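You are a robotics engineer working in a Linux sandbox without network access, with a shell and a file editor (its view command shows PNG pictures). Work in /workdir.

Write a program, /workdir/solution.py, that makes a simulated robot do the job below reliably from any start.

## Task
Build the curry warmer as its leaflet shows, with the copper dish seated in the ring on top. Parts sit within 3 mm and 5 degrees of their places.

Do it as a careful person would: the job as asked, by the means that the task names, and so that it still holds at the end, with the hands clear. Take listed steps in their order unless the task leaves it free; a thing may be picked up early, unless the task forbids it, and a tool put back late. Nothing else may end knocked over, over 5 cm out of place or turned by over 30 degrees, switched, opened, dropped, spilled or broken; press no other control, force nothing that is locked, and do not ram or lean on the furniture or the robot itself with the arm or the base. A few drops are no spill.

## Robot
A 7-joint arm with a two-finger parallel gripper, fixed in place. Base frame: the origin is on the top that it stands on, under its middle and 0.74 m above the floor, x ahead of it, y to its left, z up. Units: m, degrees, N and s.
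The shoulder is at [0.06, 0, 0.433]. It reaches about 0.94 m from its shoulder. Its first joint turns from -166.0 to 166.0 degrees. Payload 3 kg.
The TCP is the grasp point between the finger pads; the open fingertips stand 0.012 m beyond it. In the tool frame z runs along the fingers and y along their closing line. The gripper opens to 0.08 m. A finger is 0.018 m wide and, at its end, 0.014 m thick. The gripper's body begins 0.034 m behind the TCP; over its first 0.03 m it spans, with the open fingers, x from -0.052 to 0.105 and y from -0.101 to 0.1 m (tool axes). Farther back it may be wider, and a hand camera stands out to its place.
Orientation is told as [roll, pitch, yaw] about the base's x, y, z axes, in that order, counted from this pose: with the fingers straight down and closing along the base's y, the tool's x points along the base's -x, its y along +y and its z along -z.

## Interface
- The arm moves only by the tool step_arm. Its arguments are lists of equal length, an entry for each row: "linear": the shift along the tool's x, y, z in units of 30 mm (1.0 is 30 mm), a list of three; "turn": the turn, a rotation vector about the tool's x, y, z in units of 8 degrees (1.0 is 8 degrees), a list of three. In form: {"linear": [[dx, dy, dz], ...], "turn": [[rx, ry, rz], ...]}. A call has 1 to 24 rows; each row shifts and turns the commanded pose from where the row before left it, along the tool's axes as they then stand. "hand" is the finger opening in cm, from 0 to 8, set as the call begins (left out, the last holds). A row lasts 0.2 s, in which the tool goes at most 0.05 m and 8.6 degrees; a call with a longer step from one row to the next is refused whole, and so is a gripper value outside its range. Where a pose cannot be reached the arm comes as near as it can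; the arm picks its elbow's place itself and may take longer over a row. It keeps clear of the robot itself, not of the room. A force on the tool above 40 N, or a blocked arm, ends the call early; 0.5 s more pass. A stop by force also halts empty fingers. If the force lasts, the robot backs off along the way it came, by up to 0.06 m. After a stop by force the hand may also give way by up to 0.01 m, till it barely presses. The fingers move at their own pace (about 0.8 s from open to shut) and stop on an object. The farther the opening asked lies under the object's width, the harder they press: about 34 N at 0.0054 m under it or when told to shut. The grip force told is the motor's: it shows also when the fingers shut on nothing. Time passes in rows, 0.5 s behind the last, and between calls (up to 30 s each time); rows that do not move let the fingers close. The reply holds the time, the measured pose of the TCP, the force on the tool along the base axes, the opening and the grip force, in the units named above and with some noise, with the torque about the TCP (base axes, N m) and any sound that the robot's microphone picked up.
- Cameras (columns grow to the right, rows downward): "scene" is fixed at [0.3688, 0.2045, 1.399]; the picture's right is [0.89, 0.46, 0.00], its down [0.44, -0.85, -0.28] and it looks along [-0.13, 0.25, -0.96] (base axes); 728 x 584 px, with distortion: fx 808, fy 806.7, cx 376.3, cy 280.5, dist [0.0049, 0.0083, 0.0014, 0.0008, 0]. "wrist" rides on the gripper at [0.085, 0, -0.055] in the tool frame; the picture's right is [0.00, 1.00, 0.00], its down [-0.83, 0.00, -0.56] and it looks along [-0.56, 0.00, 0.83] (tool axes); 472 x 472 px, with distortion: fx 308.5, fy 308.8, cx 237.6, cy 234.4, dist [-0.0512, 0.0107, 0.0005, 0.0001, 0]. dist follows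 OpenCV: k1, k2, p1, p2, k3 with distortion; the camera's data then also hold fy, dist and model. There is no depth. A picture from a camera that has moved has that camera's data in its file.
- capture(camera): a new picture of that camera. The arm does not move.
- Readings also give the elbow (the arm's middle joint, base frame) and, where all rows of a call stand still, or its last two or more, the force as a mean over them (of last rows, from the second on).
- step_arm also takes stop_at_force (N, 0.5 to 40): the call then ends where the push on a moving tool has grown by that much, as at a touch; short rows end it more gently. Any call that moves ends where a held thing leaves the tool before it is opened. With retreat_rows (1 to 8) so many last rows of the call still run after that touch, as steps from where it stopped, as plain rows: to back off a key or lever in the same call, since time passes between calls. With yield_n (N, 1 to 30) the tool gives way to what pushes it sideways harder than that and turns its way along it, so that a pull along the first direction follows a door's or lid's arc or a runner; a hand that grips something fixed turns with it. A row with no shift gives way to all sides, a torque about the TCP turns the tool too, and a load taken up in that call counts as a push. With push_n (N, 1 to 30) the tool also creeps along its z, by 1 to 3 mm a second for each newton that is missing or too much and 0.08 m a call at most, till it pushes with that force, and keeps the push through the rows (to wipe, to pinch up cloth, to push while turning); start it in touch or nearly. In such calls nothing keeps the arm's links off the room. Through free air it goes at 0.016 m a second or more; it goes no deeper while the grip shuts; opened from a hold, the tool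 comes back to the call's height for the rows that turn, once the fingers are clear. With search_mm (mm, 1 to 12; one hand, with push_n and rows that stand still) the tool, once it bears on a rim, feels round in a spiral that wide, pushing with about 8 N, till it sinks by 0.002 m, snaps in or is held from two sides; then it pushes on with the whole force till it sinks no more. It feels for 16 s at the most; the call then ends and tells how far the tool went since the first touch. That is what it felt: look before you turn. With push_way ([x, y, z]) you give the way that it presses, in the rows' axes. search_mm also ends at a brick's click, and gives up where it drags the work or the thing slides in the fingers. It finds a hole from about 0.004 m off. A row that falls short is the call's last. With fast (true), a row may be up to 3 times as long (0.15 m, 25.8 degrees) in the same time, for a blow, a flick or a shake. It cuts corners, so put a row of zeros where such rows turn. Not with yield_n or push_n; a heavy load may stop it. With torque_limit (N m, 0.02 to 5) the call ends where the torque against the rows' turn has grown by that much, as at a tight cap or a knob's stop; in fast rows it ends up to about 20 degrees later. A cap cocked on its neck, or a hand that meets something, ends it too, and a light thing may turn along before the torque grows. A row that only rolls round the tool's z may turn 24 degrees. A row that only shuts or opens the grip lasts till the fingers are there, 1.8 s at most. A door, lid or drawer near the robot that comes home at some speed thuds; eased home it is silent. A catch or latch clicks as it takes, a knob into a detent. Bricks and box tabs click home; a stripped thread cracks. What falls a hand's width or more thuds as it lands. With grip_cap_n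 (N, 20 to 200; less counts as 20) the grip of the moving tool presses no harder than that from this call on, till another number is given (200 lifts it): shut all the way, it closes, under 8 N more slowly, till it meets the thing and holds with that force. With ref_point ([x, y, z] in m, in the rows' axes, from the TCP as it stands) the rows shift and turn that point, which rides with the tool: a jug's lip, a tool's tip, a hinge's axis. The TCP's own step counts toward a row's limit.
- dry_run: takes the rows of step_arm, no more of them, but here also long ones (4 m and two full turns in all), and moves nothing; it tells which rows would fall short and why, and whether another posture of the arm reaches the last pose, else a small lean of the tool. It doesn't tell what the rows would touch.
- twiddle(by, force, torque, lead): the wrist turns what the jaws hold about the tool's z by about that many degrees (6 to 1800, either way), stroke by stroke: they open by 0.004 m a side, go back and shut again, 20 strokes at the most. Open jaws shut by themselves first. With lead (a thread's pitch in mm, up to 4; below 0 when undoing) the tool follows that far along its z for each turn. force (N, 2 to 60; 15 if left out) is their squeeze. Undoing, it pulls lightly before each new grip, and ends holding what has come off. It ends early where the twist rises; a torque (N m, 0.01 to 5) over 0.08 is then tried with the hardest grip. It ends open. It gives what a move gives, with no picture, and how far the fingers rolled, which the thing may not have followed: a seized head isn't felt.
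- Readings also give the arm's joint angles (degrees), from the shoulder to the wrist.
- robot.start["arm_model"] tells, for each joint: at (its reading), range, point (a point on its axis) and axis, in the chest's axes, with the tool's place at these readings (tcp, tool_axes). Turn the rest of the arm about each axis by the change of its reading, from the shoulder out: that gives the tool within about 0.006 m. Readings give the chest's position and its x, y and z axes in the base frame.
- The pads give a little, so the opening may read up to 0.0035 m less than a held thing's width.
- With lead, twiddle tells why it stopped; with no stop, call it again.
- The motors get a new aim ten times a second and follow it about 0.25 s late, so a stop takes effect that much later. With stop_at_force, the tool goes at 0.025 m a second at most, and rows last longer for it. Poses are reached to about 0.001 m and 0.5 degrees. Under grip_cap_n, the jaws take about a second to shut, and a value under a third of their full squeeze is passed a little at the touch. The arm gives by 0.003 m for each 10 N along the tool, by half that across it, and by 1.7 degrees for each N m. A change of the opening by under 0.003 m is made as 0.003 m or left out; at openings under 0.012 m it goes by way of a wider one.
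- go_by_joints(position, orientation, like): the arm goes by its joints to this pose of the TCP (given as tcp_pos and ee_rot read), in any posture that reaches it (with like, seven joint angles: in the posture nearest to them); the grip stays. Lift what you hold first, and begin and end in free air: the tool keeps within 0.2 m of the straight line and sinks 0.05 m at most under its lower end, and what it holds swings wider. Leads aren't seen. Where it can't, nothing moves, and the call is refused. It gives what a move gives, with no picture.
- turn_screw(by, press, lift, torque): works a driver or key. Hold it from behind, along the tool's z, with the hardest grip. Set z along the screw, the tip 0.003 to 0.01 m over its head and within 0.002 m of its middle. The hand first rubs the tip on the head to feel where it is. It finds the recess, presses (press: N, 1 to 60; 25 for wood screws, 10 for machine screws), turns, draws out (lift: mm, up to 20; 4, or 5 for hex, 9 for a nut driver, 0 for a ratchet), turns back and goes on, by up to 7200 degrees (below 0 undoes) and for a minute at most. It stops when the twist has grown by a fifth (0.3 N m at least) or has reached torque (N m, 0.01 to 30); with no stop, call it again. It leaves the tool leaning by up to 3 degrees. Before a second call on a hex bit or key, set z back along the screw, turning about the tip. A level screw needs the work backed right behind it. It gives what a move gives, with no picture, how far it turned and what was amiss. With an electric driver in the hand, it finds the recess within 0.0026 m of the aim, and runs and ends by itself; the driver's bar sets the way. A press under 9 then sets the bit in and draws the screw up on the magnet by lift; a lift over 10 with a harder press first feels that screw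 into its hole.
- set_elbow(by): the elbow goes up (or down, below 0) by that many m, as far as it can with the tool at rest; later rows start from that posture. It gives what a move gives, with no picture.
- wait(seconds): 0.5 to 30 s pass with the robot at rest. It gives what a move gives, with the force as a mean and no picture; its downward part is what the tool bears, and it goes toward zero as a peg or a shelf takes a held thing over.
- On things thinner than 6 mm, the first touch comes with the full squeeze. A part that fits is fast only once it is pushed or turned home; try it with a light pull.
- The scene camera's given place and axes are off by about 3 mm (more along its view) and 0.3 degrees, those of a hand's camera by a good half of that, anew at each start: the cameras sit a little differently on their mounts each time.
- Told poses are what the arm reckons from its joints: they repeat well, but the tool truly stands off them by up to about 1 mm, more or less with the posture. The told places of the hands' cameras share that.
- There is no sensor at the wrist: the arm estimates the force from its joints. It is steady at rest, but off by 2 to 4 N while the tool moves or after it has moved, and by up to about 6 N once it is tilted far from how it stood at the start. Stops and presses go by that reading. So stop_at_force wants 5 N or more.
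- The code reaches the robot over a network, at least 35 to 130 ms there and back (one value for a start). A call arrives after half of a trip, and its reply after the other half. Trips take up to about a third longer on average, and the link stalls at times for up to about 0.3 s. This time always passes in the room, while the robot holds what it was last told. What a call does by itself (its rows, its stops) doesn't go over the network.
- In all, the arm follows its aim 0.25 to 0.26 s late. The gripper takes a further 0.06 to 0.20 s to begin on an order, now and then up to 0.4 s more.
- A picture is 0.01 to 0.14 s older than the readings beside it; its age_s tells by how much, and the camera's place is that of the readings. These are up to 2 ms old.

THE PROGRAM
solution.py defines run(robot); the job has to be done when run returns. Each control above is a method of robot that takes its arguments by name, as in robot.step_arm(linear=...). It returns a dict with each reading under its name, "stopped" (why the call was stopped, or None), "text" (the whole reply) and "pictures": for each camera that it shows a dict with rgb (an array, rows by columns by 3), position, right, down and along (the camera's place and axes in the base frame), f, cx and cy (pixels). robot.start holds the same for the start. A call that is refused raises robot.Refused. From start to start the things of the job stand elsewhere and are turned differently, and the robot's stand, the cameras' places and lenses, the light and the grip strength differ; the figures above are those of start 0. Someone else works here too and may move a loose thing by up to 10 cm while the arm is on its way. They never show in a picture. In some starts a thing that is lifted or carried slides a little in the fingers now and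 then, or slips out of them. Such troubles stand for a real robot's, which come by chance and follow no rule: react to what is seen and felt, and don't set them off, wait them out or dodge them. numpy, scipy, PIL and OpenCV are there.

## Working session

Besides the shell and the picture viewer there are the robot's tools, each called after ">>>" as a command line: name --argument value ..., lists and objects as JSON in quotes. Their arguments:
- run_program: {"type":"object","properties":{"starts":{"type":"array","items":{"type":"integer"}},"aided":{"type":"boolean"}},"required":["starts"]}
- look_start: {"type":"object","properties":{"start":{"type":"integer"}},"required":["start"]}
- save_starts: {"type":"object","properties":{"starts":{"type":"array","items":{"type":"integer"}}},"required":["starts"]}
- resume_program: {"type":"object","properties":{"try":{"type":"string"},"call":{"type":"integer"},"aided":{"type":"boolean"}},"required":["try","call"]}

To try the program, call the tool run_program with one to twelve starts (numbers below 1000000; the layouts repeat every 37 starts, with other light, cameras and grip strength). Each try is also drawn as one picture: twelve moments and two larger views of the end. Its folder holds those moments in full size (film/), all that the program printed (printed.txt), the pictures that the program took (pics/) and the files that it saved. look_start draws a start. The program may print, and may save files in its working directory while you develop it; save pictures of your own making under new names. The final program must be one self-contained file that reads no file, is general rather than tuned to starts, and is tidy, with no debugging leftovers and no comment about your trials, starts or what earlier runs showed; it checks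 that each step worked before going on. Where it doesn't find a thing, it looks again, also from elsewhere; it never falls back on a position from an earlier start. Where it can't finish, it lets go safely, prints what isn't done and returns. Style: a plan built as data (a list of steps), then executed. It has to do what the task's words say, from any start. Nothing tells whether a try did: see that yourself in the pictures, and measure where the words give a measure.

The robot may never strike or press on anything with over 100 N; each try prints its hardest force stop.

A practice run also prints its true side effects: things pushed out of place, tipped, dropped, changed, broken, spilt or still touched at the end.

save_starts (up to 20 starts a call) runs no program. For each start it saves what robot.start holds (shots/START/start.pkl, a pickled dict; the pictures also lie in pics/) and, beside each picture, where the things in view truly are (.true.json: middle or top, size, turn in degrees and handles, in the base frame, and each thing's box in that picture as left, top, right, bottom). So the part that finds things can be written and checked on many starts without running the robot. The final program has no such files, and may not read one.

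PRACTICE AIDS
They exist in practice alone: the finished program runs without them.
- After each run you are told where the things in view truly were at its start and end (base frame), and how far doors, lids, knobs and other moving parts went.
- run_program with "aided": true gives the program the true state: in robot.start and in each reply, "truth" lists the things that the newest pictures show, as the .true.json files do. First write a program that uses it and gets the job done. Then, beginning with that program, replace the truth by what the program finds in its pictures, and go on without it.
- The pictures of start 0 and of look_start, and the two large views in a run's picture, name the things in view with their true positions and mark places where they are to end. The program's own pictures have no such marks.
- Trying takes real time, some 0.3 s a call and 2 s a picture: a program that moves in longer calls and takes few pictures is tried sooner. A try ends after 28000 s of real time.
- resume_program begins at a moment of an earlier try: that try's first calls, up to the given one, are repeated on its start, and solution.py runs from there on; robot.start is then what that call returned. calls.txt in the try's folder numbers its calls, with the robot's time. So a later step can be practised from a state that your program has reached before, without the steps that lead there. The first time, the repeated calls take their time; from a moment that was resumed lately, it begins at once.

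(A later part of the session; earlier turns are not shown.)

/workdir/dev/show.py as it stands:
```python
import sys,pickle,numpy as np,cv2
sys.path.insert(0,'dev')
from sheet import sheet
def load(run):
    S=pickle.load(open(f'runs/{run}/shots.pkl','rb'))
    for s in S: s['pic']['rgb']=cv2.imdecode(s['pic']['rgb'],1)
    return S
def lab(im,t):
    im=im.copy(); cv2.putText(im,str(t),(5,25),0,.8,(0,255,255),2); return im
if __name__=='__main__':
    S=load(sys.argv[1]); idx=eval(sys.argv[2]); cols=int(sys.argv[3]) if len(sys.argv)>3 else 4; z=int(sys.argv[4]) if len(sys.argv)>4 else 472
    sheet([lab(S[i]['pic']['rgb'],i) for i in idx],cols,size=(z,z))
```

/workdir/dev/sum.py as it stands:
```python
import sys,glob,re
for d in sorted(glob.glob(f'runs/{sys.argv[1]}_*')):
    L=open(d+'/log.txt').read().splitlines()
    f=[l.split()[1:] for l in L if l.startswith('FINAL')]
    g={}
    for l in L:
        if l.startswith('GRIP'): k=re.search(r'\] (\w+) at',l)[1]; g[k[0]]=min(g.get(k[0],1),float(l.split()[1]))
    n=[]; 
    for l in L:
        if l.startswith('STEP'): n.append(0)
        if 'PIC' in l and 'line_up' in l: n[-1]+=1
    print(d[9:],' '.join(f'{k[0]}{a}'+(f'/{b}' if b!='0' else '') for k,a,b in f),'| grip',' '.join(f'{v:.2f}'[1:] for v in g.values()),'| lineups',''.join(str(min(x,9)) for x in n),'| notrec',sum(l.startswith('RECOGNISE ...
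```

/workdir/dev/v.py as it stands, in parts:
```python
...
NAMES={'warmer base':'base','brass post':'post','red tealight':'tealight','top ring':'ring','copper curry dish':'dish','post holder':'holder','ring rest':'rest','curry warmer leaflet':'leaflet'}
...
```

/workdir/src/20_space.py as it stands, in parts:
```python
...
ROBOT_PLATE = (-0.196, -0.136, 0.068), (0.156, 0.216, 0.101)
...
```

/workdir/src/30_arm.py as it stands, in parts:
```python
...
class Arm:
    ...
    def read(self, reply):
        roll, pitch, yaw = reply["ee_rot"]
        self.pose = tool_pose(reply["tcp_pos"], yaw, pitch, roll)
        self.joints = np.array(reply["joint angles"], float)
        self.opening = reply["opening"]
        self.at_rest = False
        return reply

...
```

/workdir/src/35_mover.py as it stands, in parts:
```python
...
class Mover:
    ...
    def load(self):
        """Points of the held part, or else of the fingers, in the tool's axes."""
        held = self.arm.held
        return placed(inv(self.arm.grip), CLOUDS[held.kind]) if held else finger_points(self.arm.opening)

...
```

```bash
cd /workdir && python dev/sum.py 022 && cat src/40_vision.py
```

```text
start100 t0.9 t0.9 p0.3 p0.7 p1.0 p1.2 r0.0/1 d0.0/1 | grip .88 .74 .80 .76 | lineups 22222222 | notrec 0 notconf 0 short 0 ref 0
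start1001 t0.8 t1.1 p1.2 p0.5 p0.5 p0.5 r0.0/1 d1.4 | grip .88 .71 .73 .78 | lineups 22222223 | notrec 0 notconf 0 short 0 ref 0
start1002 t0.3 t1.2 p1.0 p0.5 p1.0 p1.0 r0.0/1 d0.0/1 | grip .90 .73 .72 .75 | lineups 202222222 | notrec 0 notconf 1 short 0 ref 0
start1003 t0.9 t0.6 p0.1 p0.1 p0.1 p0.1 r1.0 d0.0/1 | grip .88 .72 .75 .77 | lineups 22222223 | notrec 0 notconf 0 short 0 ref 1
start1004 t1.9 t0.5 p1.1 p0.8 p0.8 p0.8 r1.0 d1.0/1 | grip .89 .76 .80 .70 | lineups 222222203 | notrec 0 notconf 1 short 0 ref 1
start1005 t0.9 t1.1 p1.0 p0.0 p0.0 p0.0 r0.0 d1.4 | grip .89 .73 .77 .71 | lineups 22222222 | notrec 0 notconf 0 short 0 ref 1
start1006 t1.2 t0.3 p1.0 p1.0 p0.3 p1.0 r1.0/1 d0.0/1 | grip .87 .73 .77 .74 | lineups 22222222 | notrec 0 notconf 0 short 0 ref 2
start1007 t0.6 t1.0 p0.9 p1.3 p0.1 p0.9 r1.0/1 d1.0/1 | grip .88 .76 .73 .75 | lineups 27222222 | notrec 0 notconf 0 short 0 ref 1
start1008 t1.0 t1.0 p0.5 p0.8 p0.5 p0.5 r0.0 d1.0 | grip .88 .75 .76 .77 | lineups 22222222 | notrec 0 notconf 0 short 0 ref 1
start1009 t0.9 t0.1 p0.4 p0.4 p0.7 p0.7 r1.0 d2.0/1 | grip .89 .78 .78 .76 | lineups 22223222 | notrec 0 notconf 0 short 0 ref 0
start1010 t1.0 t0.5 p0.6 p0.6 p0.5 p0.5 r0.0 d0.0 | grip .91 .76 .77 .77 | lineups 22222222 | notrec 0 notconf 0 short 0 ref 1
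start1011 t0.5 t0.5 p0.5 p0.5 p1.0 p0.5 r0.0 d1.0 | grip .87 .74 .77 .79 | lineups 22222223 | notrec 0 notconf 0 short 0 ref 1
# ---------------------------------------------------------------- pictures

class Camera:
    """What has been learnt about a camera: how it sits on its mount, and the table's colour in it."""

    def __init__(self):
        self.mount = np.eye(4)
        self.wood, self.wood_share = None, 0.0

    def tones(self, rgb):
        """Brightness, redness and yellowness of each pixel, as logarithms relative to the table's wood."""
        red, green, blue = cv2.split(np.log(cv2.GaussianBlur(rgb.astype(np.float32), (0, 0), 0.8) + 4))
        tones = np.dstack([(red + green) / 2, red - green, green - blue])
        light, redness, yellowness = cv2.split(tones)
        wooden = (redness > 0) & (yellowness > np.maximum(redness, 0.25)) & (yellowness < 0.8) & (light > np.log(50))
        if self.wood is None or wooden.mean() > self.wood_share:
            self.wood_share = 1.0 if wooden.mean() > 0.3 else wooden.mean()
            self.wood = np.median(tones[wooden] if wooden.any() else tones.reshape(-1, 3), axis=0)
        return cv2.split(tones - self.wood)


class Picture:
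    """One picture with its geometry, its maps of the parts' colours and its edges."""

    def __init__(self, shot, camera, tool, opening):
        self.camera, self.rgb = camera, np.asarray(shot["rgb"])
        self.fingers = [Thing("finger", tool @ pose(yaw=yaw) @ pose((0, opening / 2, 0))) for yaw in (0, 180)]
        self.told = pose(shot["position"])
        self.told[:3, :3] = Rotation.from_matrix(np.transpose([shot["right"], shot["down"], shot["along"]])).as_matrix()
        self.focal, self.middle = (shot["f"], shot.get("fy", shot["f"])), (shot["cx"], shot["cy"])
        self.distortion = [float(k) for k in shot.get("dist", np.zeros(5))]
        self.clear = np.ones(self.rgb.shape[:2], np.float32)
        light, redness, yellowness = camera.tones(self.rgb)
        grey = ramp(yellowness, -0.07, -0.17) * ramp(redness, 0.25, 0.12)
        self.colours = {
            "grey": grey,
            "dark": grey * ramp(light, -0.3, -0.7),
            "paper": grey * ramp(light, -0.35, -0.1),
            "wood": ramp(np.hypot(redness, yellowness), 0.16, 0.08),
            "wax": ramp(redness, 0.2, 0.45) * ramp(yellowness, 0.1, -0.05),
            "brass": ramp(yellowness, 0.22, 0.5) * ramp(yellowness - 1.3 * redness, 0.05, 0.25),
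        }
        red, green, blue = cv2.split(cv2.GaussianBlur(self.rgb.astype(np.float32), (0, 0), 0.8))
        shades = np.dstack([(red + green + blue) / 3, 1.3 * (red - green), 1.5 * (green - blue)])
        level = cv2.GaussianBlur(shades[..., 0], (0, 0), 6)[..., None] + 25
        self.slopes = [cv2.Sobel(shades, -1, *order, scale=1 / 8) / level for order in ((1, 0), (0, 1))]

    @property
    def frame(self):
        return self.told @ self.camera.mount

    def project(self, points):
        """Pixels of the points; those behind the camera land far outside the picture."""
        frame = self.frame.astype(points.dtype)
        right, down, ahead = np.moveaxis((points - frame[:3, 3]) @ frame[:3, :3], -1, 0)
        x, y = right / np.maximum(ahead, 1e-3), down / np.maximum(ahead, 1e-3)
        k1, k2, p1, p2, k3 = self.distortion
        r2 = np.minimum(x * x + y * y, 2)
        radial = 1 + r2 * (k1 + r2 * (k2 + r2 * k3)) + 2 * np.clip(p1 * y + p2 * x, -0.1, 0.1)
        return np.stack([(x * radial + p2 * r2) * self.focal[0] + self.middle[0],
                         (y * radial + p1 * r2) * self.focal[1] + self.middle[1]], axis=-1)

    def without(self, clouds):
        """The map of usable pixels, less those that the convex hull of each cloud of points covers."""
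        clear = self.clear.copy()
        for cloud in clouds:
            cloud = cloud[placed(inv(self.frame), cloud)[:, 2] > 0.01]
            if len(cloud):
                hull = cv2.convexHull(np.round(self.project(cloud)).astype(np.int32))
                cv2.fillConvexPoly(clear, hull, 0)
                cv2.polylines(clear, [hull], True, 0, 5)
        return clear

    def beside(self, things):
        """The map of pixels that show neither the arm nor one of the things."""
        return self.without(placed(thing.pose, CLOUDS[thing.kind]) for thing in [*things, *self.fingers])

    def across(self, points, tangents):
        """Pixels of edge points, and the unit normals of the edges there."""
        pixels = self.project(points)
        along = self.project(points + 1e-4 * tangents) - pixels
        return pixels, along[..., ::-1] * (1, -1) / (norm(along, axis=-1, keepdims=True) + 1e-12)

    def contrast(self, pixels, normals):
        """How much more the picture changes along the normals than across them."""
        by_x, by_y = (sampled(slope, pixels) for slope in self.slopes)
        x, y = normals[..., :1], normals[..., 1:]
        return np.maximum(norm(by_x * x + by_y * y, axis=-1) - norm(by_x * y - by_y * x, axis=-1), 0)


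def sampled(image, pixels):
    """Values of an image at an array of pixels; zero outside it."""
    flat = pixels.reshape(-1, 2).astype(np.float32)
    padded = np.resize(flat, (len(flat) // 1000 + 1, 1000, 2))
    values = cv2.remap(image, np.clip(padded, -9, 9999), None, cv2.INTER_LINEAR)
    return values.reshape(-1, *image.shape[2:])[:len(flat)].reshape(pixels.shape[:-1] + image.shape[2:])


# ---------------------------------------------------------------- how the things look

@dataclass(frozen=True)
class Look:
    patches: list      # (colour, weight, points): where a colour is expected or, with a weight below 0, is not
    rims: list = ()    # (radius, middle, number of points) of each circular edge
    lines: list = ()   # (start, end) of each straight edge
    bulge: tuple = ()  # (radius, height) of the rims among which the outer contour runs
    rods: list = ()    # (radius, start, end) of each cylinder whose sides show as edges
    marks: tuple = ()  # a patch that tells how the thing is turned about its axis
    grid: float = 0.01


def on_face(xs, ys):
    return placed(LEAFLET_FACE, list(product(xs, ys, [0])))


HANDLES = [(0.0034, np.multiply(start, (side, 1, 1)), np.multiply(end, (side, 1, 1)))
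           for side in (1, -1) for start, end in [((0.081, 0.021, 0.0485), (0.094, 0.0187, 0.0547)),
                                                  ((0.081, -0.021, 0.0485), (0.094, -0.0187, 0.0547)),
                                                  ((0.099, -0.011, 0.0573), (0.099, 0.011, 0.0573))]]
LOOKS = {
    "base": Look([("grey", 0.5, np.vstack([circle(0.072, BASE_H, 16), circle(0.052, BASE_H, 8)])),
                  ("dark", 0.5, circle(0.06, BASE_H, 12)), ("grey", -1, circle(0.096, 0.009, 16))],
                 [(HOLE_R, hole + (BASE_H - 0.0015) * UP, 12) for hole in HOLES]
                 + [(RECESS_R, (x, 0, BASE_H - 0.0015), 20) for x in (RECESS_X, -RECESS_X)],
                 bulge=((BASE_R, 0), (BASE_R, BASE_H - BEVEL), (BASE_R - BEVEL, BASE_H))),
    "tealight": Look([("wax", 1, np.vstack([circle(0.013, TEALIGHT_H, 10), circle(0.006, TEALIGHT_H, 4)])),
                      ("wax", -1.5, circle(0.028, TEALIGHT_H, 16))],
                     [(WAX_R, (0, 0, TEALIGHT_H), 40)], grid=0.005),
    "post": Look([("brass", 1, lattice((0, 0, -0.026), (0, 0, 0.026), 0.006)),
                  ("brass", -0.7, np.vstack([circle(0.016, z, 6, 1000 * z) for z in (-0.02, 0, 0.02)])),
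                  ("brass", -0.3, np.array([(0, 0, -0.047), (0, 0, 0.047)]))],
                 [(radius, (0, 0, end * z), count) for end in (1, -1) for radius, z, count in
                  [(POST_R, POST_HALF, 24), (PEG_R, PEG_END - CHAMFER, 10), (PEG_R - CHAMFER, PEG_END, 10)]],
                 rods=[(POST_R, -0.027 * UP, 0.027 * UP)], grid=0.005),
    "ring": Look([("grey", 1, circle(0.064, RING_H, 20)), ("grey", -0.6, circle(0.038, RING_H, 12)),
                  ("grey", -0.6, circle(0.09, RING_H, 16))],
                 [rim for cut in (0, CHAMFER) for up in [(RING_H - CHAMFER + cut) * UP] for rim in
                  [(RING_R - cut, up, 72), (RING_BORE + cut, up, 60), *[(HOLE_R + cut, hole + up, 12) for hole in HOLES]]],
                 grid=0.008),
    "dish": Look([("grey", 1, np.vstack([circle(0.063, DISH_H, 16), circle(0.03, DISH_H, 8)])),
                  ("dark", -0.4, circle(0.05, DISH_H, 12)), ("grey", -0.8, circle(0.088, DISH_H, 16))],
                 [(DISH_R, (0, 0, DISH_H), 90), (DISH_R - 0.0024, (0, 0, DISH_H), 90), (0.0558, (0, 0, 0.0093), 60)],
                 rods=HANDLES, marks=("brass", 1, np.vstack([np.linspace(*ends, 4) for _, *ends in HANDLES]))),
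    "rest": Look([], lines=[((side * x, -0.072, REST_H), (side * x, 0.072, REST_H)) for side in (1, -1) for x in RAIL]),
    "leaflet": Look([("paper", 0.3, on_face(np.linspace(-0.19, 0.19, 12), (0.012,))),
                     ("paper", 0.3, on_face((-0.2, 0.2), (0.03, 0.08, 0.13, 0.18, 0.23))),
                     ("wood", -1, on_face(np.linspace(-0.16, 0.16, 5), (0.03, 0.12, 0.22))),
                     ("wood", 0.4, lattice((-0.19, -0.02, 0), (0.19, -0.02, 0), 0.04)),
                     ("paper", -0.4, on_face((-0.228, 0.228), (0.01, 0.04, 0.08, 0.13)))], grid=0.015),
}
LOOKS["row"] = Look(
    [(colour, weight, np.vstack([points + place for place in HOLDER_PLACES]))
     for colour, weight, points in LOOKS["post"].patches],
    [(radius, np.add(middle, place), count) for radius, middle, count in LOOKS["post"].rims for place in HOLDER_PLACES],
    rods=[(radius, start + place, end + place) for radius, start, end in LOOKS["post"].rods for place in HOLDER_PLACES],
    grid=0.005)


def main_colour(kind):
    return LOOKS[kind].patches[0][0] if kind in LOOKS and LOOKS[kind].patches else None


def colour_score(patches, poses, pictures, clear, least_shown=0.8):
    """How well the colours agree with a thing at each of the poses: about 1 at best, less where little of it shows."""
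    score = 0
    for colour, weight, points in patches:
        spots = placed(poses.astype(np.float32), points.astype(np.float32))
        sums = sum(sampled(np.dstack([picture.colours[colour] * usable, usable]), picture.project(spots))
                   for picture, usable in zip(pictures, clear))
        found, shown = np.moveaxis((sums / np.maximum(sums[..., 1:], 1)).mean(axis=-2), -1, 0)
        score = score + weight * found / np.maximum(shown, least_shown)
    return score


def likely_poses(kind, stances, middle, reach, pictures, known):
    """Poses, among the stances at all places within reach of the middle, that suit the colours; the best first."""
    look = LOOKS[kind]
    clear = [picture.beside(known) for picture in pictures]
    steps = np.arange(-reach, reach, look.grid)
    places = np.stack(np.meshgrid(steps, steps, [0]), axis=-1).reshape(-1, 3)
    places = places[norm(places, axis=1) < reach] + (*middle[:2], 0)
    places = places[distance_to(of_kind(known, "robot", "leaflet"), places + 0.01 * UP) > 0]
    colour, _, points = look.patches[0]
    poses = []
    for stance in stances:
        spread = shifted(np.tile(stance, (len(places), 1, 1)), places)
        poses.append(spread[colour_score([(colour, 1, points[1::len(points) // 3])], spread, pictures, clear, 0.3) > 0.3])
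    poses = np.concatenate(poses)
    scores = colour_score(look.patches, poses, pictures, clear)
    while scores.max(initial=0) > 0.25:
        best = poses[scores.argmax()]
        yield best, scores.max()
        scores[norm(poses[:, :3, 3] - best[:3, 3], axis=1) < 4 * look.grid] = 0


def edges(kind, eye):
    """Points on a thing's edges, with their tangents, as seen from an eye; all in the thing's frame."""
    look = LOOKS[kind]
    points = [circle(radius, 0, count) + middle for radius, middle, count in look.rims]
    tangents = [circle(1, 0, count, 90) for _, _, count in look.rims]
    for start, end in look.lines:
        points.append(np.linspace(start, end, 30))
        tangents.append(np.tile(np.subtract(end, start) / norm(np.subtract(end, start)), (30, 1)))
    if look.bulge:
        rims = np.array([circle(radius, z, 120) for radius, z in look.bulge])
        shadows = eye + (rims - eye) * eye[2] / (eye[2] - rims[..., 2:])
        points.append(rims[np.sum(shadows * circle(1, 0, 120), axis=-1).argmax(axis=0), np.arange(120)])
        tangents.append(circle(1, 0, 120, 90))
    for radius, start, end in look.rods:
        axis, count = (end - start) / norm(end - start), int(norm(end - start) / 0.0027)
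        beside = np.cross(axis, eye - start)
        far = norm(beside)
        for side in (1, -1) if far > 2 * radius else ():
            outward = radius * np.cross(beside, axis) + side * np.sqrt(far ** 2 - radius ** 2) * beside
            points.append(np.linspace(start, end, count) + radius * outward / far ** 2)
            tangents.append(np.tile(axis, (count, 1)))
    return np.vstack(points), np.vstack(tangents)


def visible_edges(thing, picture, others):
    """The edges that neither the thing itself nor the others hide in the picture."""
    eye = picture.frame[:3, 3]
    points, tangents = edges(thing.kind, placed(inv(thing.pose), [eye])[0])
    spots = placed(thing.pose, points)
    sights = (eye - spots) / norm(eye - spots, axis=1, keepdims=True)
    lengths = np.r_[0.0015, 0.003, 0.005:min(0.2, 0.7 * norm(eye - thing.pose[:3, 3])):0.004]
    rays = spots + lengths[:, None, None] * sights
    near = [other for other in [*others, *picture.fingers] if distance_to([other], rays[:, ::8]).min() < 0.03]
    shown = ((distance_to([thing], rays).min(axis=0) > -0.0002) & (distance_to(near, rays[2:]).min(axis=0) > 0.0005)
             & (sampled(picture.clear, picture.project(spots)) > 0.99))
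    return points[shown], tangents[shown]


def sharpness(contrast):
    return contrast / (contrast + 0.025)


def edge_score(poses, pictures, outlines):
    """The share of the outlines, one for each picture, that lies on edges for each of the poses."""
    found = []
    for picture, (points, tangents) in zip(pictures, outlines):
        pixels, normals = picture.across(placed(poses, points), tangents @ np.swapaxes(poses[..., :3, :3], -1, -2))
        found.append(np.max([sharpness(picture.contrast(pixels + off * normals, normals)) for off in (-1, 0, 1)], axis=0))
    found = np.concatenate(found, axis=-1)
    return found.sum(axis=-1) / max(found.shape[-1], 20)


def nearest_edges(picture, pixels, normals, window):
    """How far along each normal the most likely edge lies, in pixels, and how sharp it is."""
    offsets = np.arange(-2 * window - 1, 2 * window + 1.1, 0.5)
    probes = pixels[:, None] + offsets[:, None] * normals[:, None]
    profile = ndimage.gaussian_filter1d(picture.contrast(probes, normals[:, None]), 1, axis=1)
    before, here, after = profile[:, :-2], profile[:, 1:-1], profile[:, 2:]
    peaks = sharpness(here) * (here > before) * (here >= after) * (sampled(picture.clear, probes[:, 1:-1]) > 0.99)
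    best = np.arange(len(pixels)), np.argmax(peaks ** 2 * np.exp(-0.5 * (offsets[1:-1] / window) ** 2), axis=1)
    between = 0.25 * (after - before)[best] / np.maximum((2 * here - before - after)[best], 1e-6)
    return offsets[1:-1][best[1]] + np.clip(between, -0.25, 0.25), peaks[best]


def motion(twist):
    frame = pose(twist[:3])
    frame[:3, :3] = Rotation.from_rotvec(twist[3:], degrees=True).as_matrix()
    return frame


def by_twist(frame, points, slopes):
    """Turns slopes by the points' positions into slopes by a shift and a turn in the frame's axes."""
    turning = np.radians(np.cross(points - frame[:3, 3], slopes))
    return np.hstack([slopes @ frame[:3, :3], turning @ frame[:3, :3]])


def fit(thing, pictures, others, freedom, about=None, reach=0.005, camera_freedom=(0,) * 6):
    """Moves the thing till its edges lie on those in the pictures, and returns its edge score.

    `freedom` tells by how much it may be off along and round the axes of `about` (its own, if None).
    With `camera_freedom`, the camera's place on its mount is fitted too.
    """
    about = thing.pose if about is None else about
    scale, total = np.r_[freedom, camera_freedom], np.zeros(12)
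    for turn, share in enumerate((1, 1, 0.7, 0.5, 0.35, 0.25, 0.15, 0.1, 0.1)):
        if turn % 4 == 0:
            outlines = [visible_edges(thing, picture, others) for picture in pictures]
        rows, misses = [np.eye(12)], [-total]
        for picture, (points, tangents) in zip(pictures, outlines):
            if len(points):
                points = placed(thing.pose, points)
                pixels, normals = picture.across(points, tangents @ thing.pose[:3, :3].T)
                slopes = np.sum((picture.project(points + 1e-5 * np.eye(3)[:, None]) - pixels) * normals, axis=-1).T / 1e-5
                window = max(1.2, share * reach * np.median(norm(slopes, axis=1)))
                miss, sharp = nearest_edges(picture, pixels, normals, window)
                weight = 0.5 * sharp / np.hypot(window, 1.5 * miss)
                rows.append(np.hstack([by_twist(about, points, slopes), -by_twist(picture.frame, points, slopes)])
                            * scale * weight[:, None])
                misses.append(miss * weight)
        change = np.linalg.lstsq(np.vstack(rows), np.concatenate(misses), rcond=None)[0]
        total += change
        thing.pose = about @ motion((change * scale)[:6]) @ inv(about) @ thing.pose
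        pictures[0].camera.mount = pictures[0].camera.mount @ motion((change * scale)[6:])
    return float(edge_score(thing.pose, pictures, outlines))


def turn_to_marks(thing, pictures):
    """Turns the thing about its axis till its holes, recesses or handles lie where the pictures show them."""
    look = LOOKS[thing.kind]
    poses = thing.pose @ np.array([pose(yaw=yaw) for yaw in np.arange(-90, 90, 1.0)])
    if look.marks:
        scores = colour_score([look.marks], poses, pictures, [picture.clear for picture in pictures])
    else:
        scores = edge_score(poses, pictures, [edges(thing.kind, UP)] * len(pictures))
    thing.pose = poses[ndimage.gaussian_filter1d(scores, 2 if look.marks else 1, mode="wrap").argmax()]


def arm_clouds(kinematics, joints, tool):
    """Clouds of points whose hulls cover the hand and the arm's links."""
    joint_points = kinematics.forward(joints[None])[1][0]
    links = [(*SHOULDER, 0.16), *joint_points[[1, 3, 5]], *placed(tool, [(0, 0, -0.26), (0, 0, -0.14)])]
    ball = np.vstack([circle(0.105, 0, 10), circle(0.06, 0.085, 6), circle(0.06, -0.085, 6)])
    return [placed(tool, HAND_BODY)] + [np.vstack([ball + a, ball + b]) for a, b in zip(links, links[1:])]
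```

```bash
cd /workdir && awk '/STEP tealight 2/,/STEP post 1/' runs/022_start1007/log.txt | grep -v "PIC\|merit\|likely" | cut -c1-200 | sed -n 8,70p
```

```text
  #92 step_arm 3  [0.2086, 0.2838, 0.0658] [-0.7, 15.6, 97.4] F [0.6, 1.8, 1.1] 0.052 0.0 [74, 28, -10, 155, -21, 11, -12] 119.2  
CONFIRM True 0.90 tealight at [0.2087 0.2837 0.0001] yaw -0.0 tilt 0.9 ERR [ 0.6 -1.3  0.6] trueyaw 146.0 tilt 0
  #95 step_arm 3 {'stop_at_force': 10} [0.2088, 0.2841, 0.0561] [-0.7, 15.5, 97.4] F [1.1, 0.0, 2.3] 0.052 0.0 [74, 30, -11, 154, -22, 10, -11] 121.5  
  #96 wait   [0.2088, 0.2842, 0.0563] [-0.7, 15.5, 97.4] F [1.1, -0.1, 2.4] 0.052 0.1 [74, 30, -11, 154, -22, 10, -11] 122.5  
  #97 step_arm 9 {'stop_at_force': 10} [0.2078, 0.2839, 0.021] [-0.6, 15.5, 97.4] F [-0.7, 1.6, 3.3] 0.052 0.1 [75, 38, -11, 150, -22, 5, -10] 124.9  
  #98 wait   [0.2077, 0.2837, 0.0207] [-0.6, 15.5, 97.4] F [-1.1, 1.4, 3.0] 0.052 0.1 [75, 38, -11, 150, -22, 5, -10] 126.1  
  #99 step_arm 1 {'hand': 0} [0.2078, 0.2835, 0.0206] [-0.6, 15.5, 97.3] F [-0.2, 1.1, 3.5] 0.0365 20.2 [75, 38, -11, 150, -22, 5, -10] 127.5  
  #101 step_arm 4  [0.2079, 0.2833, 0.0345] [-0.6, 15.5, 97.3] F [-0.8, 1.6, 0.0] 0.0365 19.9 [75, 35, -11, 152, -22, 7, -10] 130.0  
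  #102 dry every row is in reach
  #104 step_arm 24  [0.1834, 0.5056, 0.0734] [-0.3, 15.2, 86.9] F [0.3, 2.8, 0.0] 0.0365 20.4 [74, 40, 3, 117, -8, 37, -4] 137.5  
  #105 step_arm 7  [0.1519, 0.5799, 0.0788] [-0.1, 15.0, 83.9] F [-0.4, 0.9, -0.7] 0.0365 20.5 [78, 47, 4, 102, -5, 46, 0] 139.4  
GRIP 0.88 [-1.4 -0.5 19.3] tealight at [0.1534 0.5802 0.0595] yaw -13.6 tilt 0.3 ERR [ 0.4 -1.9  1. ] trueyaw 133.0 tilt 1
CONFIRM True 0.82 base at [0.1323 0.5599 0.0004] yaw 46.7 tilt 0.0 ERR [ 0.3 -1.1  0.4] trueyaw 46.0 tilt 0
  #108 step_arm 8 {'stop_at_force': 7} [0.1497, 0.58, 0.0498] [-0.1, 15.0, 83.9] F [0.4, 2.6, 2.5] 0.0365 19.9 [78, 51, 4, 100, -5, 44, 1] 143.7  
  #109 wait   [0.1497, 0.58, 0.0498] [-0.1, 15.0, 83.9] F [0.4, 2.6, 2.3] 0.0365 20.0 [78, 51, 4, 100, -5, 44, 1] 144.7  
GRIP 0.89 [-1.6 -0.1 18.9] tealight at [0.1512 0.5798 0.0309] yaw -13.7 tilt 0.3 ERR [ 1.2 -2.2  1.4] trueyaw 133.0 tilt 1
CONFIRM True 0.85 base at [0.1324 0.5599 0.0005] yaw 46.9 tilt 0.0 ERR [ 0.4 -1.1  0.5] trueyaw 46.0 tilt 0
  #111 step_arm 3 {'stop_at_force': 7} [0.1487, 0.5794, 0.04] [-0.6, 15.2, 84.2] F [-0.1, 2.4, 0.5] 0.0365 20.4 [78, 52, 3, 99, -6, 44, 1] 146.1  
  #112 wait   [0.1486, 0.5795, 0.0402] [-0.5, 15.1, 84.2] F [0.0, 2.3, 0.7] 0.0365 19.8 [78, 52, 3, 99, -6, 44, 1] 147.2  
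  #113 step_arm 5 {'stop_at_force': 7} [0.149, 0.5802, 0.0369] [-0.5, 15.2, 84.2] F [0.9, 1.9, 1.4] 0.0365 20.4 [78, 53, 3, 99, -6, 44, 1] 148.6 stopped in row 4: the force on the tool changed by as m
  #114 wait   [0.1492, 0.5802, 0.0371] [-0.5, 15.2, 84.2] F [1.1, 1.8, 1.5] 0.0365 19.8 [78, 53, 3, 99, -6, 44, 1] 149.7  
  #115 step_arm 4  [0.1493, 0.5806, 0.0488] [-0.5, 15.2, 84.2] F [1.3, 3.1, 1.1] 0.0365 20.1 [78, 51, 3, 100, -6, 44, 1] 151.0  
  #117 step_arm 1 {'stop_at_force': 7} [0.1486, 0.5793, 0.0497] [-0.5, 15.2, 84.7] F [0.0, 3.9, 0.9] 0.0365 20.3 [78, 51, 3, 100, -6, 44, 1] 152.8  
  #118 wait   [0.1487, 0.5794, 0.0497] [-0.5, 15.2, 84.7] F [-0.1, 3.9, 0.9] 0.0365 20.2 [78, 51, 3, 100, -6, 44, 1] 153.9  
GRIP 0.89 [-1.4  0.3 18.5] tealight at [0.15   0.5789 0.0312] yaw -12.8 tilt 0.2 ERR [ 1.  -2.1  1.7] trueyaw 134.0 tilt 1
CONFIRM True 0.85 base at [0.1321 0.5598 0.0006] yaw 46.9 tilt 0.0 ERR [ 0.1 -1.2  0.6] trueyaw 46.0 tilt 0
  #120 step_arm 3 {'stop_at_force': 7} [0.1492, 0.5799, 0.0399] [-0.5, 15.3, 84.2] F [0.9, 0.8, 2.2] 0.0365 20.0 [78, 52, 3, 99, -6, 44, 1] 155.3  
  #121 wait   [0.1492, 0.58, 0.0401] [-0.5, 15.3, 84.2] F [1.0, 0.8, 1.9] 0.0365 20.2 [78, 52, 3, 99, -6, 44, 1] 156.3  
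  #122 step_arm 5 {'stop_at_force': 7} [0.1492, 0.5806, 0.0367] [-0.4, 15.7, 84.6] F [0.2, 1.1, 2.3] 0.0365 19.9 [78, 53, 4, 98, -6, 44, 1] 157.8 stopped in row 4: the force on the tool changed by as 
  #123 wait   [0.1492, 0.5805, 0.0366] [-0.4, 15.7, 84.6] F [0.2, 1.1, 2.3] 0.0365 19.7 [78, 53, 4, 98, -6, 44, 1] 158.8  
  #124 step_arm 4  [0.1494, 0.5806, 0.0492] [-0.4, 15.7, 84.6] F [1.7, 2.3, -0.8] 0.0365 20.0 [78, 51, 4, 99, -6, 45, 1] 160.2  
  #126 step_arm 1 {'stop_at_force': 7} [0.1493, 0.5805, 0.0489] [-0.6, 15.2, 84.6] F [1.5, 1.7, -0.2] 0.0365 19.9 [78, 51, 4, 100, -6, 44, 1] 162.1  
  #127 wait   [0.1493, 0.5805, 0.0489] [-0.6, 15.2, 84.6] F [1.6, 1.9, -0.2] 0.0365 19.7 [78, 51, 4, 100, -6, 44, 1] 163.1  
GRIP 0.89 [-1.2  0.  18.4] tealight at [0.1505 0.5807 0.0305] yaw -12.9 tilt 1.7 ERR [ 1.5 -0.5  1. ] trueyaw 134.0 tilt 1
CONFIRM True 0.85 base at [0.1323 0.5602 0.0007] yaw 46.9 tilt 0.0 ERR [ 0.3 -0.8  0.7] trueyaw 46.0 tilt 0
  #129 step_arm 3 {'stop_at_force': 7} [0.1508, 0.58, 0.0405] [-0.6, 17.1, 84.2] F [0.4, 1.1, 2.8] 0.0365 20.0 [78, 53, 4, 97, -6, 47, 1] 164.5  
  #130 wait   [0.1508, 0.5798, 0.0404] [-0.6, 17.1, 84.2] F [0.5, 1.2, 2.9] 0.0365 20.0 [78, 53, 4, 97, -6, 47, 1] 165.5  
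  #131 step_arm 5 {'stop_at_force': 7} [0.1504, 0.58, 0.0362] [-0.6, 17.1, 84.2] F [-1.3, 2.3, 1.5] 0.0365 20.1 [78, 54, 4, 97, -6, 47, 1] 167.2 stopped in row 5: the force on the tool changed by as m
  #132 wait   [0.1508, 0.5795, 0.036] [-0.5, 17.1, 84.2] F [-4.0, 1.7, 1.5] 0.0365 20.1 [78, 54, 4, 97, -6, 46, 1] 168.3  
  #133 step_arm 4  [0.1513, 0.5798, 0.0482] [-0.6, 17.1, 84.2] F [-0.2, 1.2, -0.7] 0.0365 19.7 [78, 52, 4, 98, -6, 47, 1] 169.6  
  #135 step_arm 1 {'stop_at_force': 7} [0.1496, 0.5803, 0.0491] [-0.7, 16.6, 84.6] F [0.2, 0.7, -1.1] 0.0365 20.1 [78, 52, 4, 98, -6, 47, 1] 171.4  
  #136 wait   [0.1496, 0.5803, 0.0491] [-0.7, 16.6, 84.6] F [0.1, 0.7, -1.2] 0.0365 19.5 [78, 52, 4, 98, -6, 47, 1] 172.5  
GRIP 0.89 [-1.3  0.5 18.2] tealight at [0.1507 0.5796 0.0308] yaw -12.9 tilt 0.4 ERR [ 1.7 -1.4  1.3] trueyaw 134.0 tilt 1
CONFIRM True 0.85 base at [0.1321 0.56   0.0007] yaw 47.0 tilt 0.0 ERR [ 0.1 -1.   0.7] trueyaw 46.0 tilt 0
  #138 step_arm 3 {'stop_at_force': 7} [0.1494, 0.5824, 0.04] [-1.2, 16.7, 84.5] F [0.0, 1.6, 1.4] 0.0365 19.9 [78, 53, 3, 97, -7, 46, 2] 173.8  
  #139 wait   [0.1493, 0.5824, 0.0402] [-1.2, 16.7, 84.5] F [0.0, 1.4, 1.3] 0.0365 19.8 [78, 53, 3, 97, -7, 46, 2] 174.9  
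  #140 step_arm 5 {'stop_at_force': 7} [0.1497, 0.5809, 0.0368] [-1.1, 17.2, 84.5] F [-0.8, 3.3, 0.8] 0.0365 20.1 [78, 54, 3, 97, -7, 47, 2] 176.3 stopped in row 4: the force on the tool changed by as
  #141 wait   [0.1497, 0.5811, 0.037] [-1.1, 17.3, 84.5] F [-1.7, 0.8, 2.4] 0.0365 19.9 [78, 54, 3, 97, -7, 47, 2] 177.4  
  #142 step_arm 4  [0.15, 0.5816, 0.0489] [-1.1, 17.1, 84.5] F [-0.2, 1.5, -1.2] 0.0365 20.5 [78, 52, 4, 98, -7, 48, 2] 178.8  
  #144 step_arm 1 {'stop_at_force': 7} [0.1492, 0.5807, 0.0498] [-0.6, 17.0, 84.1] F [0.3, 1.7, -1.0] 0.0365 19.7 [78, 52, 4, 98, -6, 47, 2] 180.6  
  #145 wait   [0.1492, 0.5807, 0.0497] [-0.6, 17.0, 84.2] F [0.2, 1.5, -1.4] 0.0365 20.0 [78, 52, 4, 98, -6, 47, 2] 181.6  
GRIP 0.89 [-1.8  0.3 19.1] tealight at [0.1508 0.5801 0.0306] yaw -13.4 tilt 0.6 ERR [ 1.8 -1.   1.1] trueyaw 134.0 tilt 1
CONFIRM True 0.85 base at [0.1324 0.5598 0.0004] yaw 47.0 tilt 0.0 ERR [ 0.4 -1.2  0.4] trueyaw 46.0 tilt 0
  #147 step_arm 3 {'stop_at_force': 7} [0.1483, 0.5812, 0.0403] [-1.1, 17.1, 84.5] F [1.4, 1.8, 2.5] 0.0365 20.6 [78, 53, 4, 97, -7, 47, 2] 183.0  
  #148 wait   [0.1483, 0.5812, 0.0403] [-1.1, 17.1, 84.5] F [1.3, 1.8, 2.6] 0.0365 20.4 [78, 53, 4, 97, -7, 47, 2] 184.1  
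  #149 step_arm 5 {'stop_at_force': 7} [0.1483, 0.5806, 0.0367] [-0.9, 17.6, 84.5] F [1.7, 1.8, 2.4] 0.0365 20.4 [78, 54, 4, 96, -7, 48, 2] 185.7 stopped in row 5: the force on the tool changed by as 
  #150 wait   [0.1483, 0.5807, 0.0369] [-1.0, 17.6, 84.5] F [1.7, 2.0, 2.1] 0.0365 19.6 [78, 54, 4, 96, -7, 48, 2] 186.7  
  #151 step_arm 3  [0.1481, 0.5813, 0.049] [-1.0, 17.6, 84.5] F [-0.3, 1.8, -0.4] 0.0365 20.4 [78, 52, 4, 97, -7, 48, 2] 187.9  
  #153 step_arm 1 {'stop_at_force': 7} [0.1489, 0.58, 0.0499] [-1.0, 17.6, 84.5] F [0.0, 1.6, -1.1] 0.0365 20.3 [78, 52, 4, 98, -7, 48, 2] 189.7  
  #154 wait   [0.1489, 0.5799, 0.0497] [-1.0, 17.6, 84.5] F [0.1, 1.7, -1.1] 0.0365 19.7 [78, 52, 4, 98, -7, 48, 2] 190.8  
GRIP 0.89 [-1.6  0.9 18. ] tealight at [0.1502 0.579  0.0317] yaw -13.0 tilt 0.9 ERR [ 0.2 -2.2  2.2] trueyaw 134.0 tilt 2
CONFIRM True 0.85 base at [0.1324 0.5598 0.0007] yaw 47.0 tilt 0.0 ERR [ 0.4 -1.2  0.7] trueyaw 46.0 tilt 0
  #156 step_arm 3 {'stop_at_force': 7} [0.1488, 0.5797, 0.0396] [-0.8, 18.2, 84.6] F [0.3, 3.5, 1.0] 0.0365 19.7 [78, 54, 4, 96, -7, 48, 2] 192.1  
```

```bash
cd /workdir && cat > /tmp/g.py <<'E'
exec(open('dev/v.py').read())
import glob
np.set_printoptions(precision=3,suppress=True,linewidth=200)
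o=[]
for d in glob.glob('shots/*'):
    tr=[]
    for f in glob.glob(d+'/pics/*.true.json'):
        x=json.load(open(f)); tr+=x if isinstance(x,list) else x.get('things',[])
    best={}
    for t in tr:
        k=NAMES.get(t['name'])
        if k in('tealight','post','ring','dish','base'):
            c=np.array([*t['centre'][:2],.08]); lo,hi=np.array(ROBOT_PLATE)[:,:2]; b=np.abs(c[:2]-(lo+hi)/2)-(hi-lo)/2; dist=norm(np.maximum(b,0))+min(b.max(),0)
            if dist<best.get(k,(9,))[0]: best[k]=(dist,c[:2])
    for k,(dist,c) in best.items(): o.append((k,round(dist*1e3),d[6:],c.tolist()))
for k in ('tealight','post','ring','dish','base'): print(k,[x[1:] for x in sorted(o) if x[0]==k][:7 if k in('tealight','post') else 2])
E
python /tmp/g.py; ls runs | grep "start7$"
```

```text
tealight [(70, '11', [-0.122, 0.286]), (70, '2', [0.093, -0.206]), (70, '381', [-0.122, 0.286]), (70, '418', [-0.122, 0.286]), (72, '3', [0.087, 0.288]), (72, '377', [-0.098, 0.288]), (72, '414', [-0.098, 0.288])]
post [(8, '19', [0.164, 0.174]), (15, '26', [0.118, 0.231]), (24, '11', [0.121, 0.24]), (24, '381', [0.121, 0.24]), (24, '418', [0.121, 0.24]), (27, '23', [0.183, -0.118]), (30, '27', [0.186, 0.098])]
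ring [(168, '23', [0.324, -0.119]), (171, '27', [0.26, 0.352])]
dish [(132, '21', [0.226, -0.248]), (132, '391', [0.226, -0.248])]
base [(106, '36', [0.262, 0.207]), (106, '406', [0.262, 0.207])]
012_start7
```

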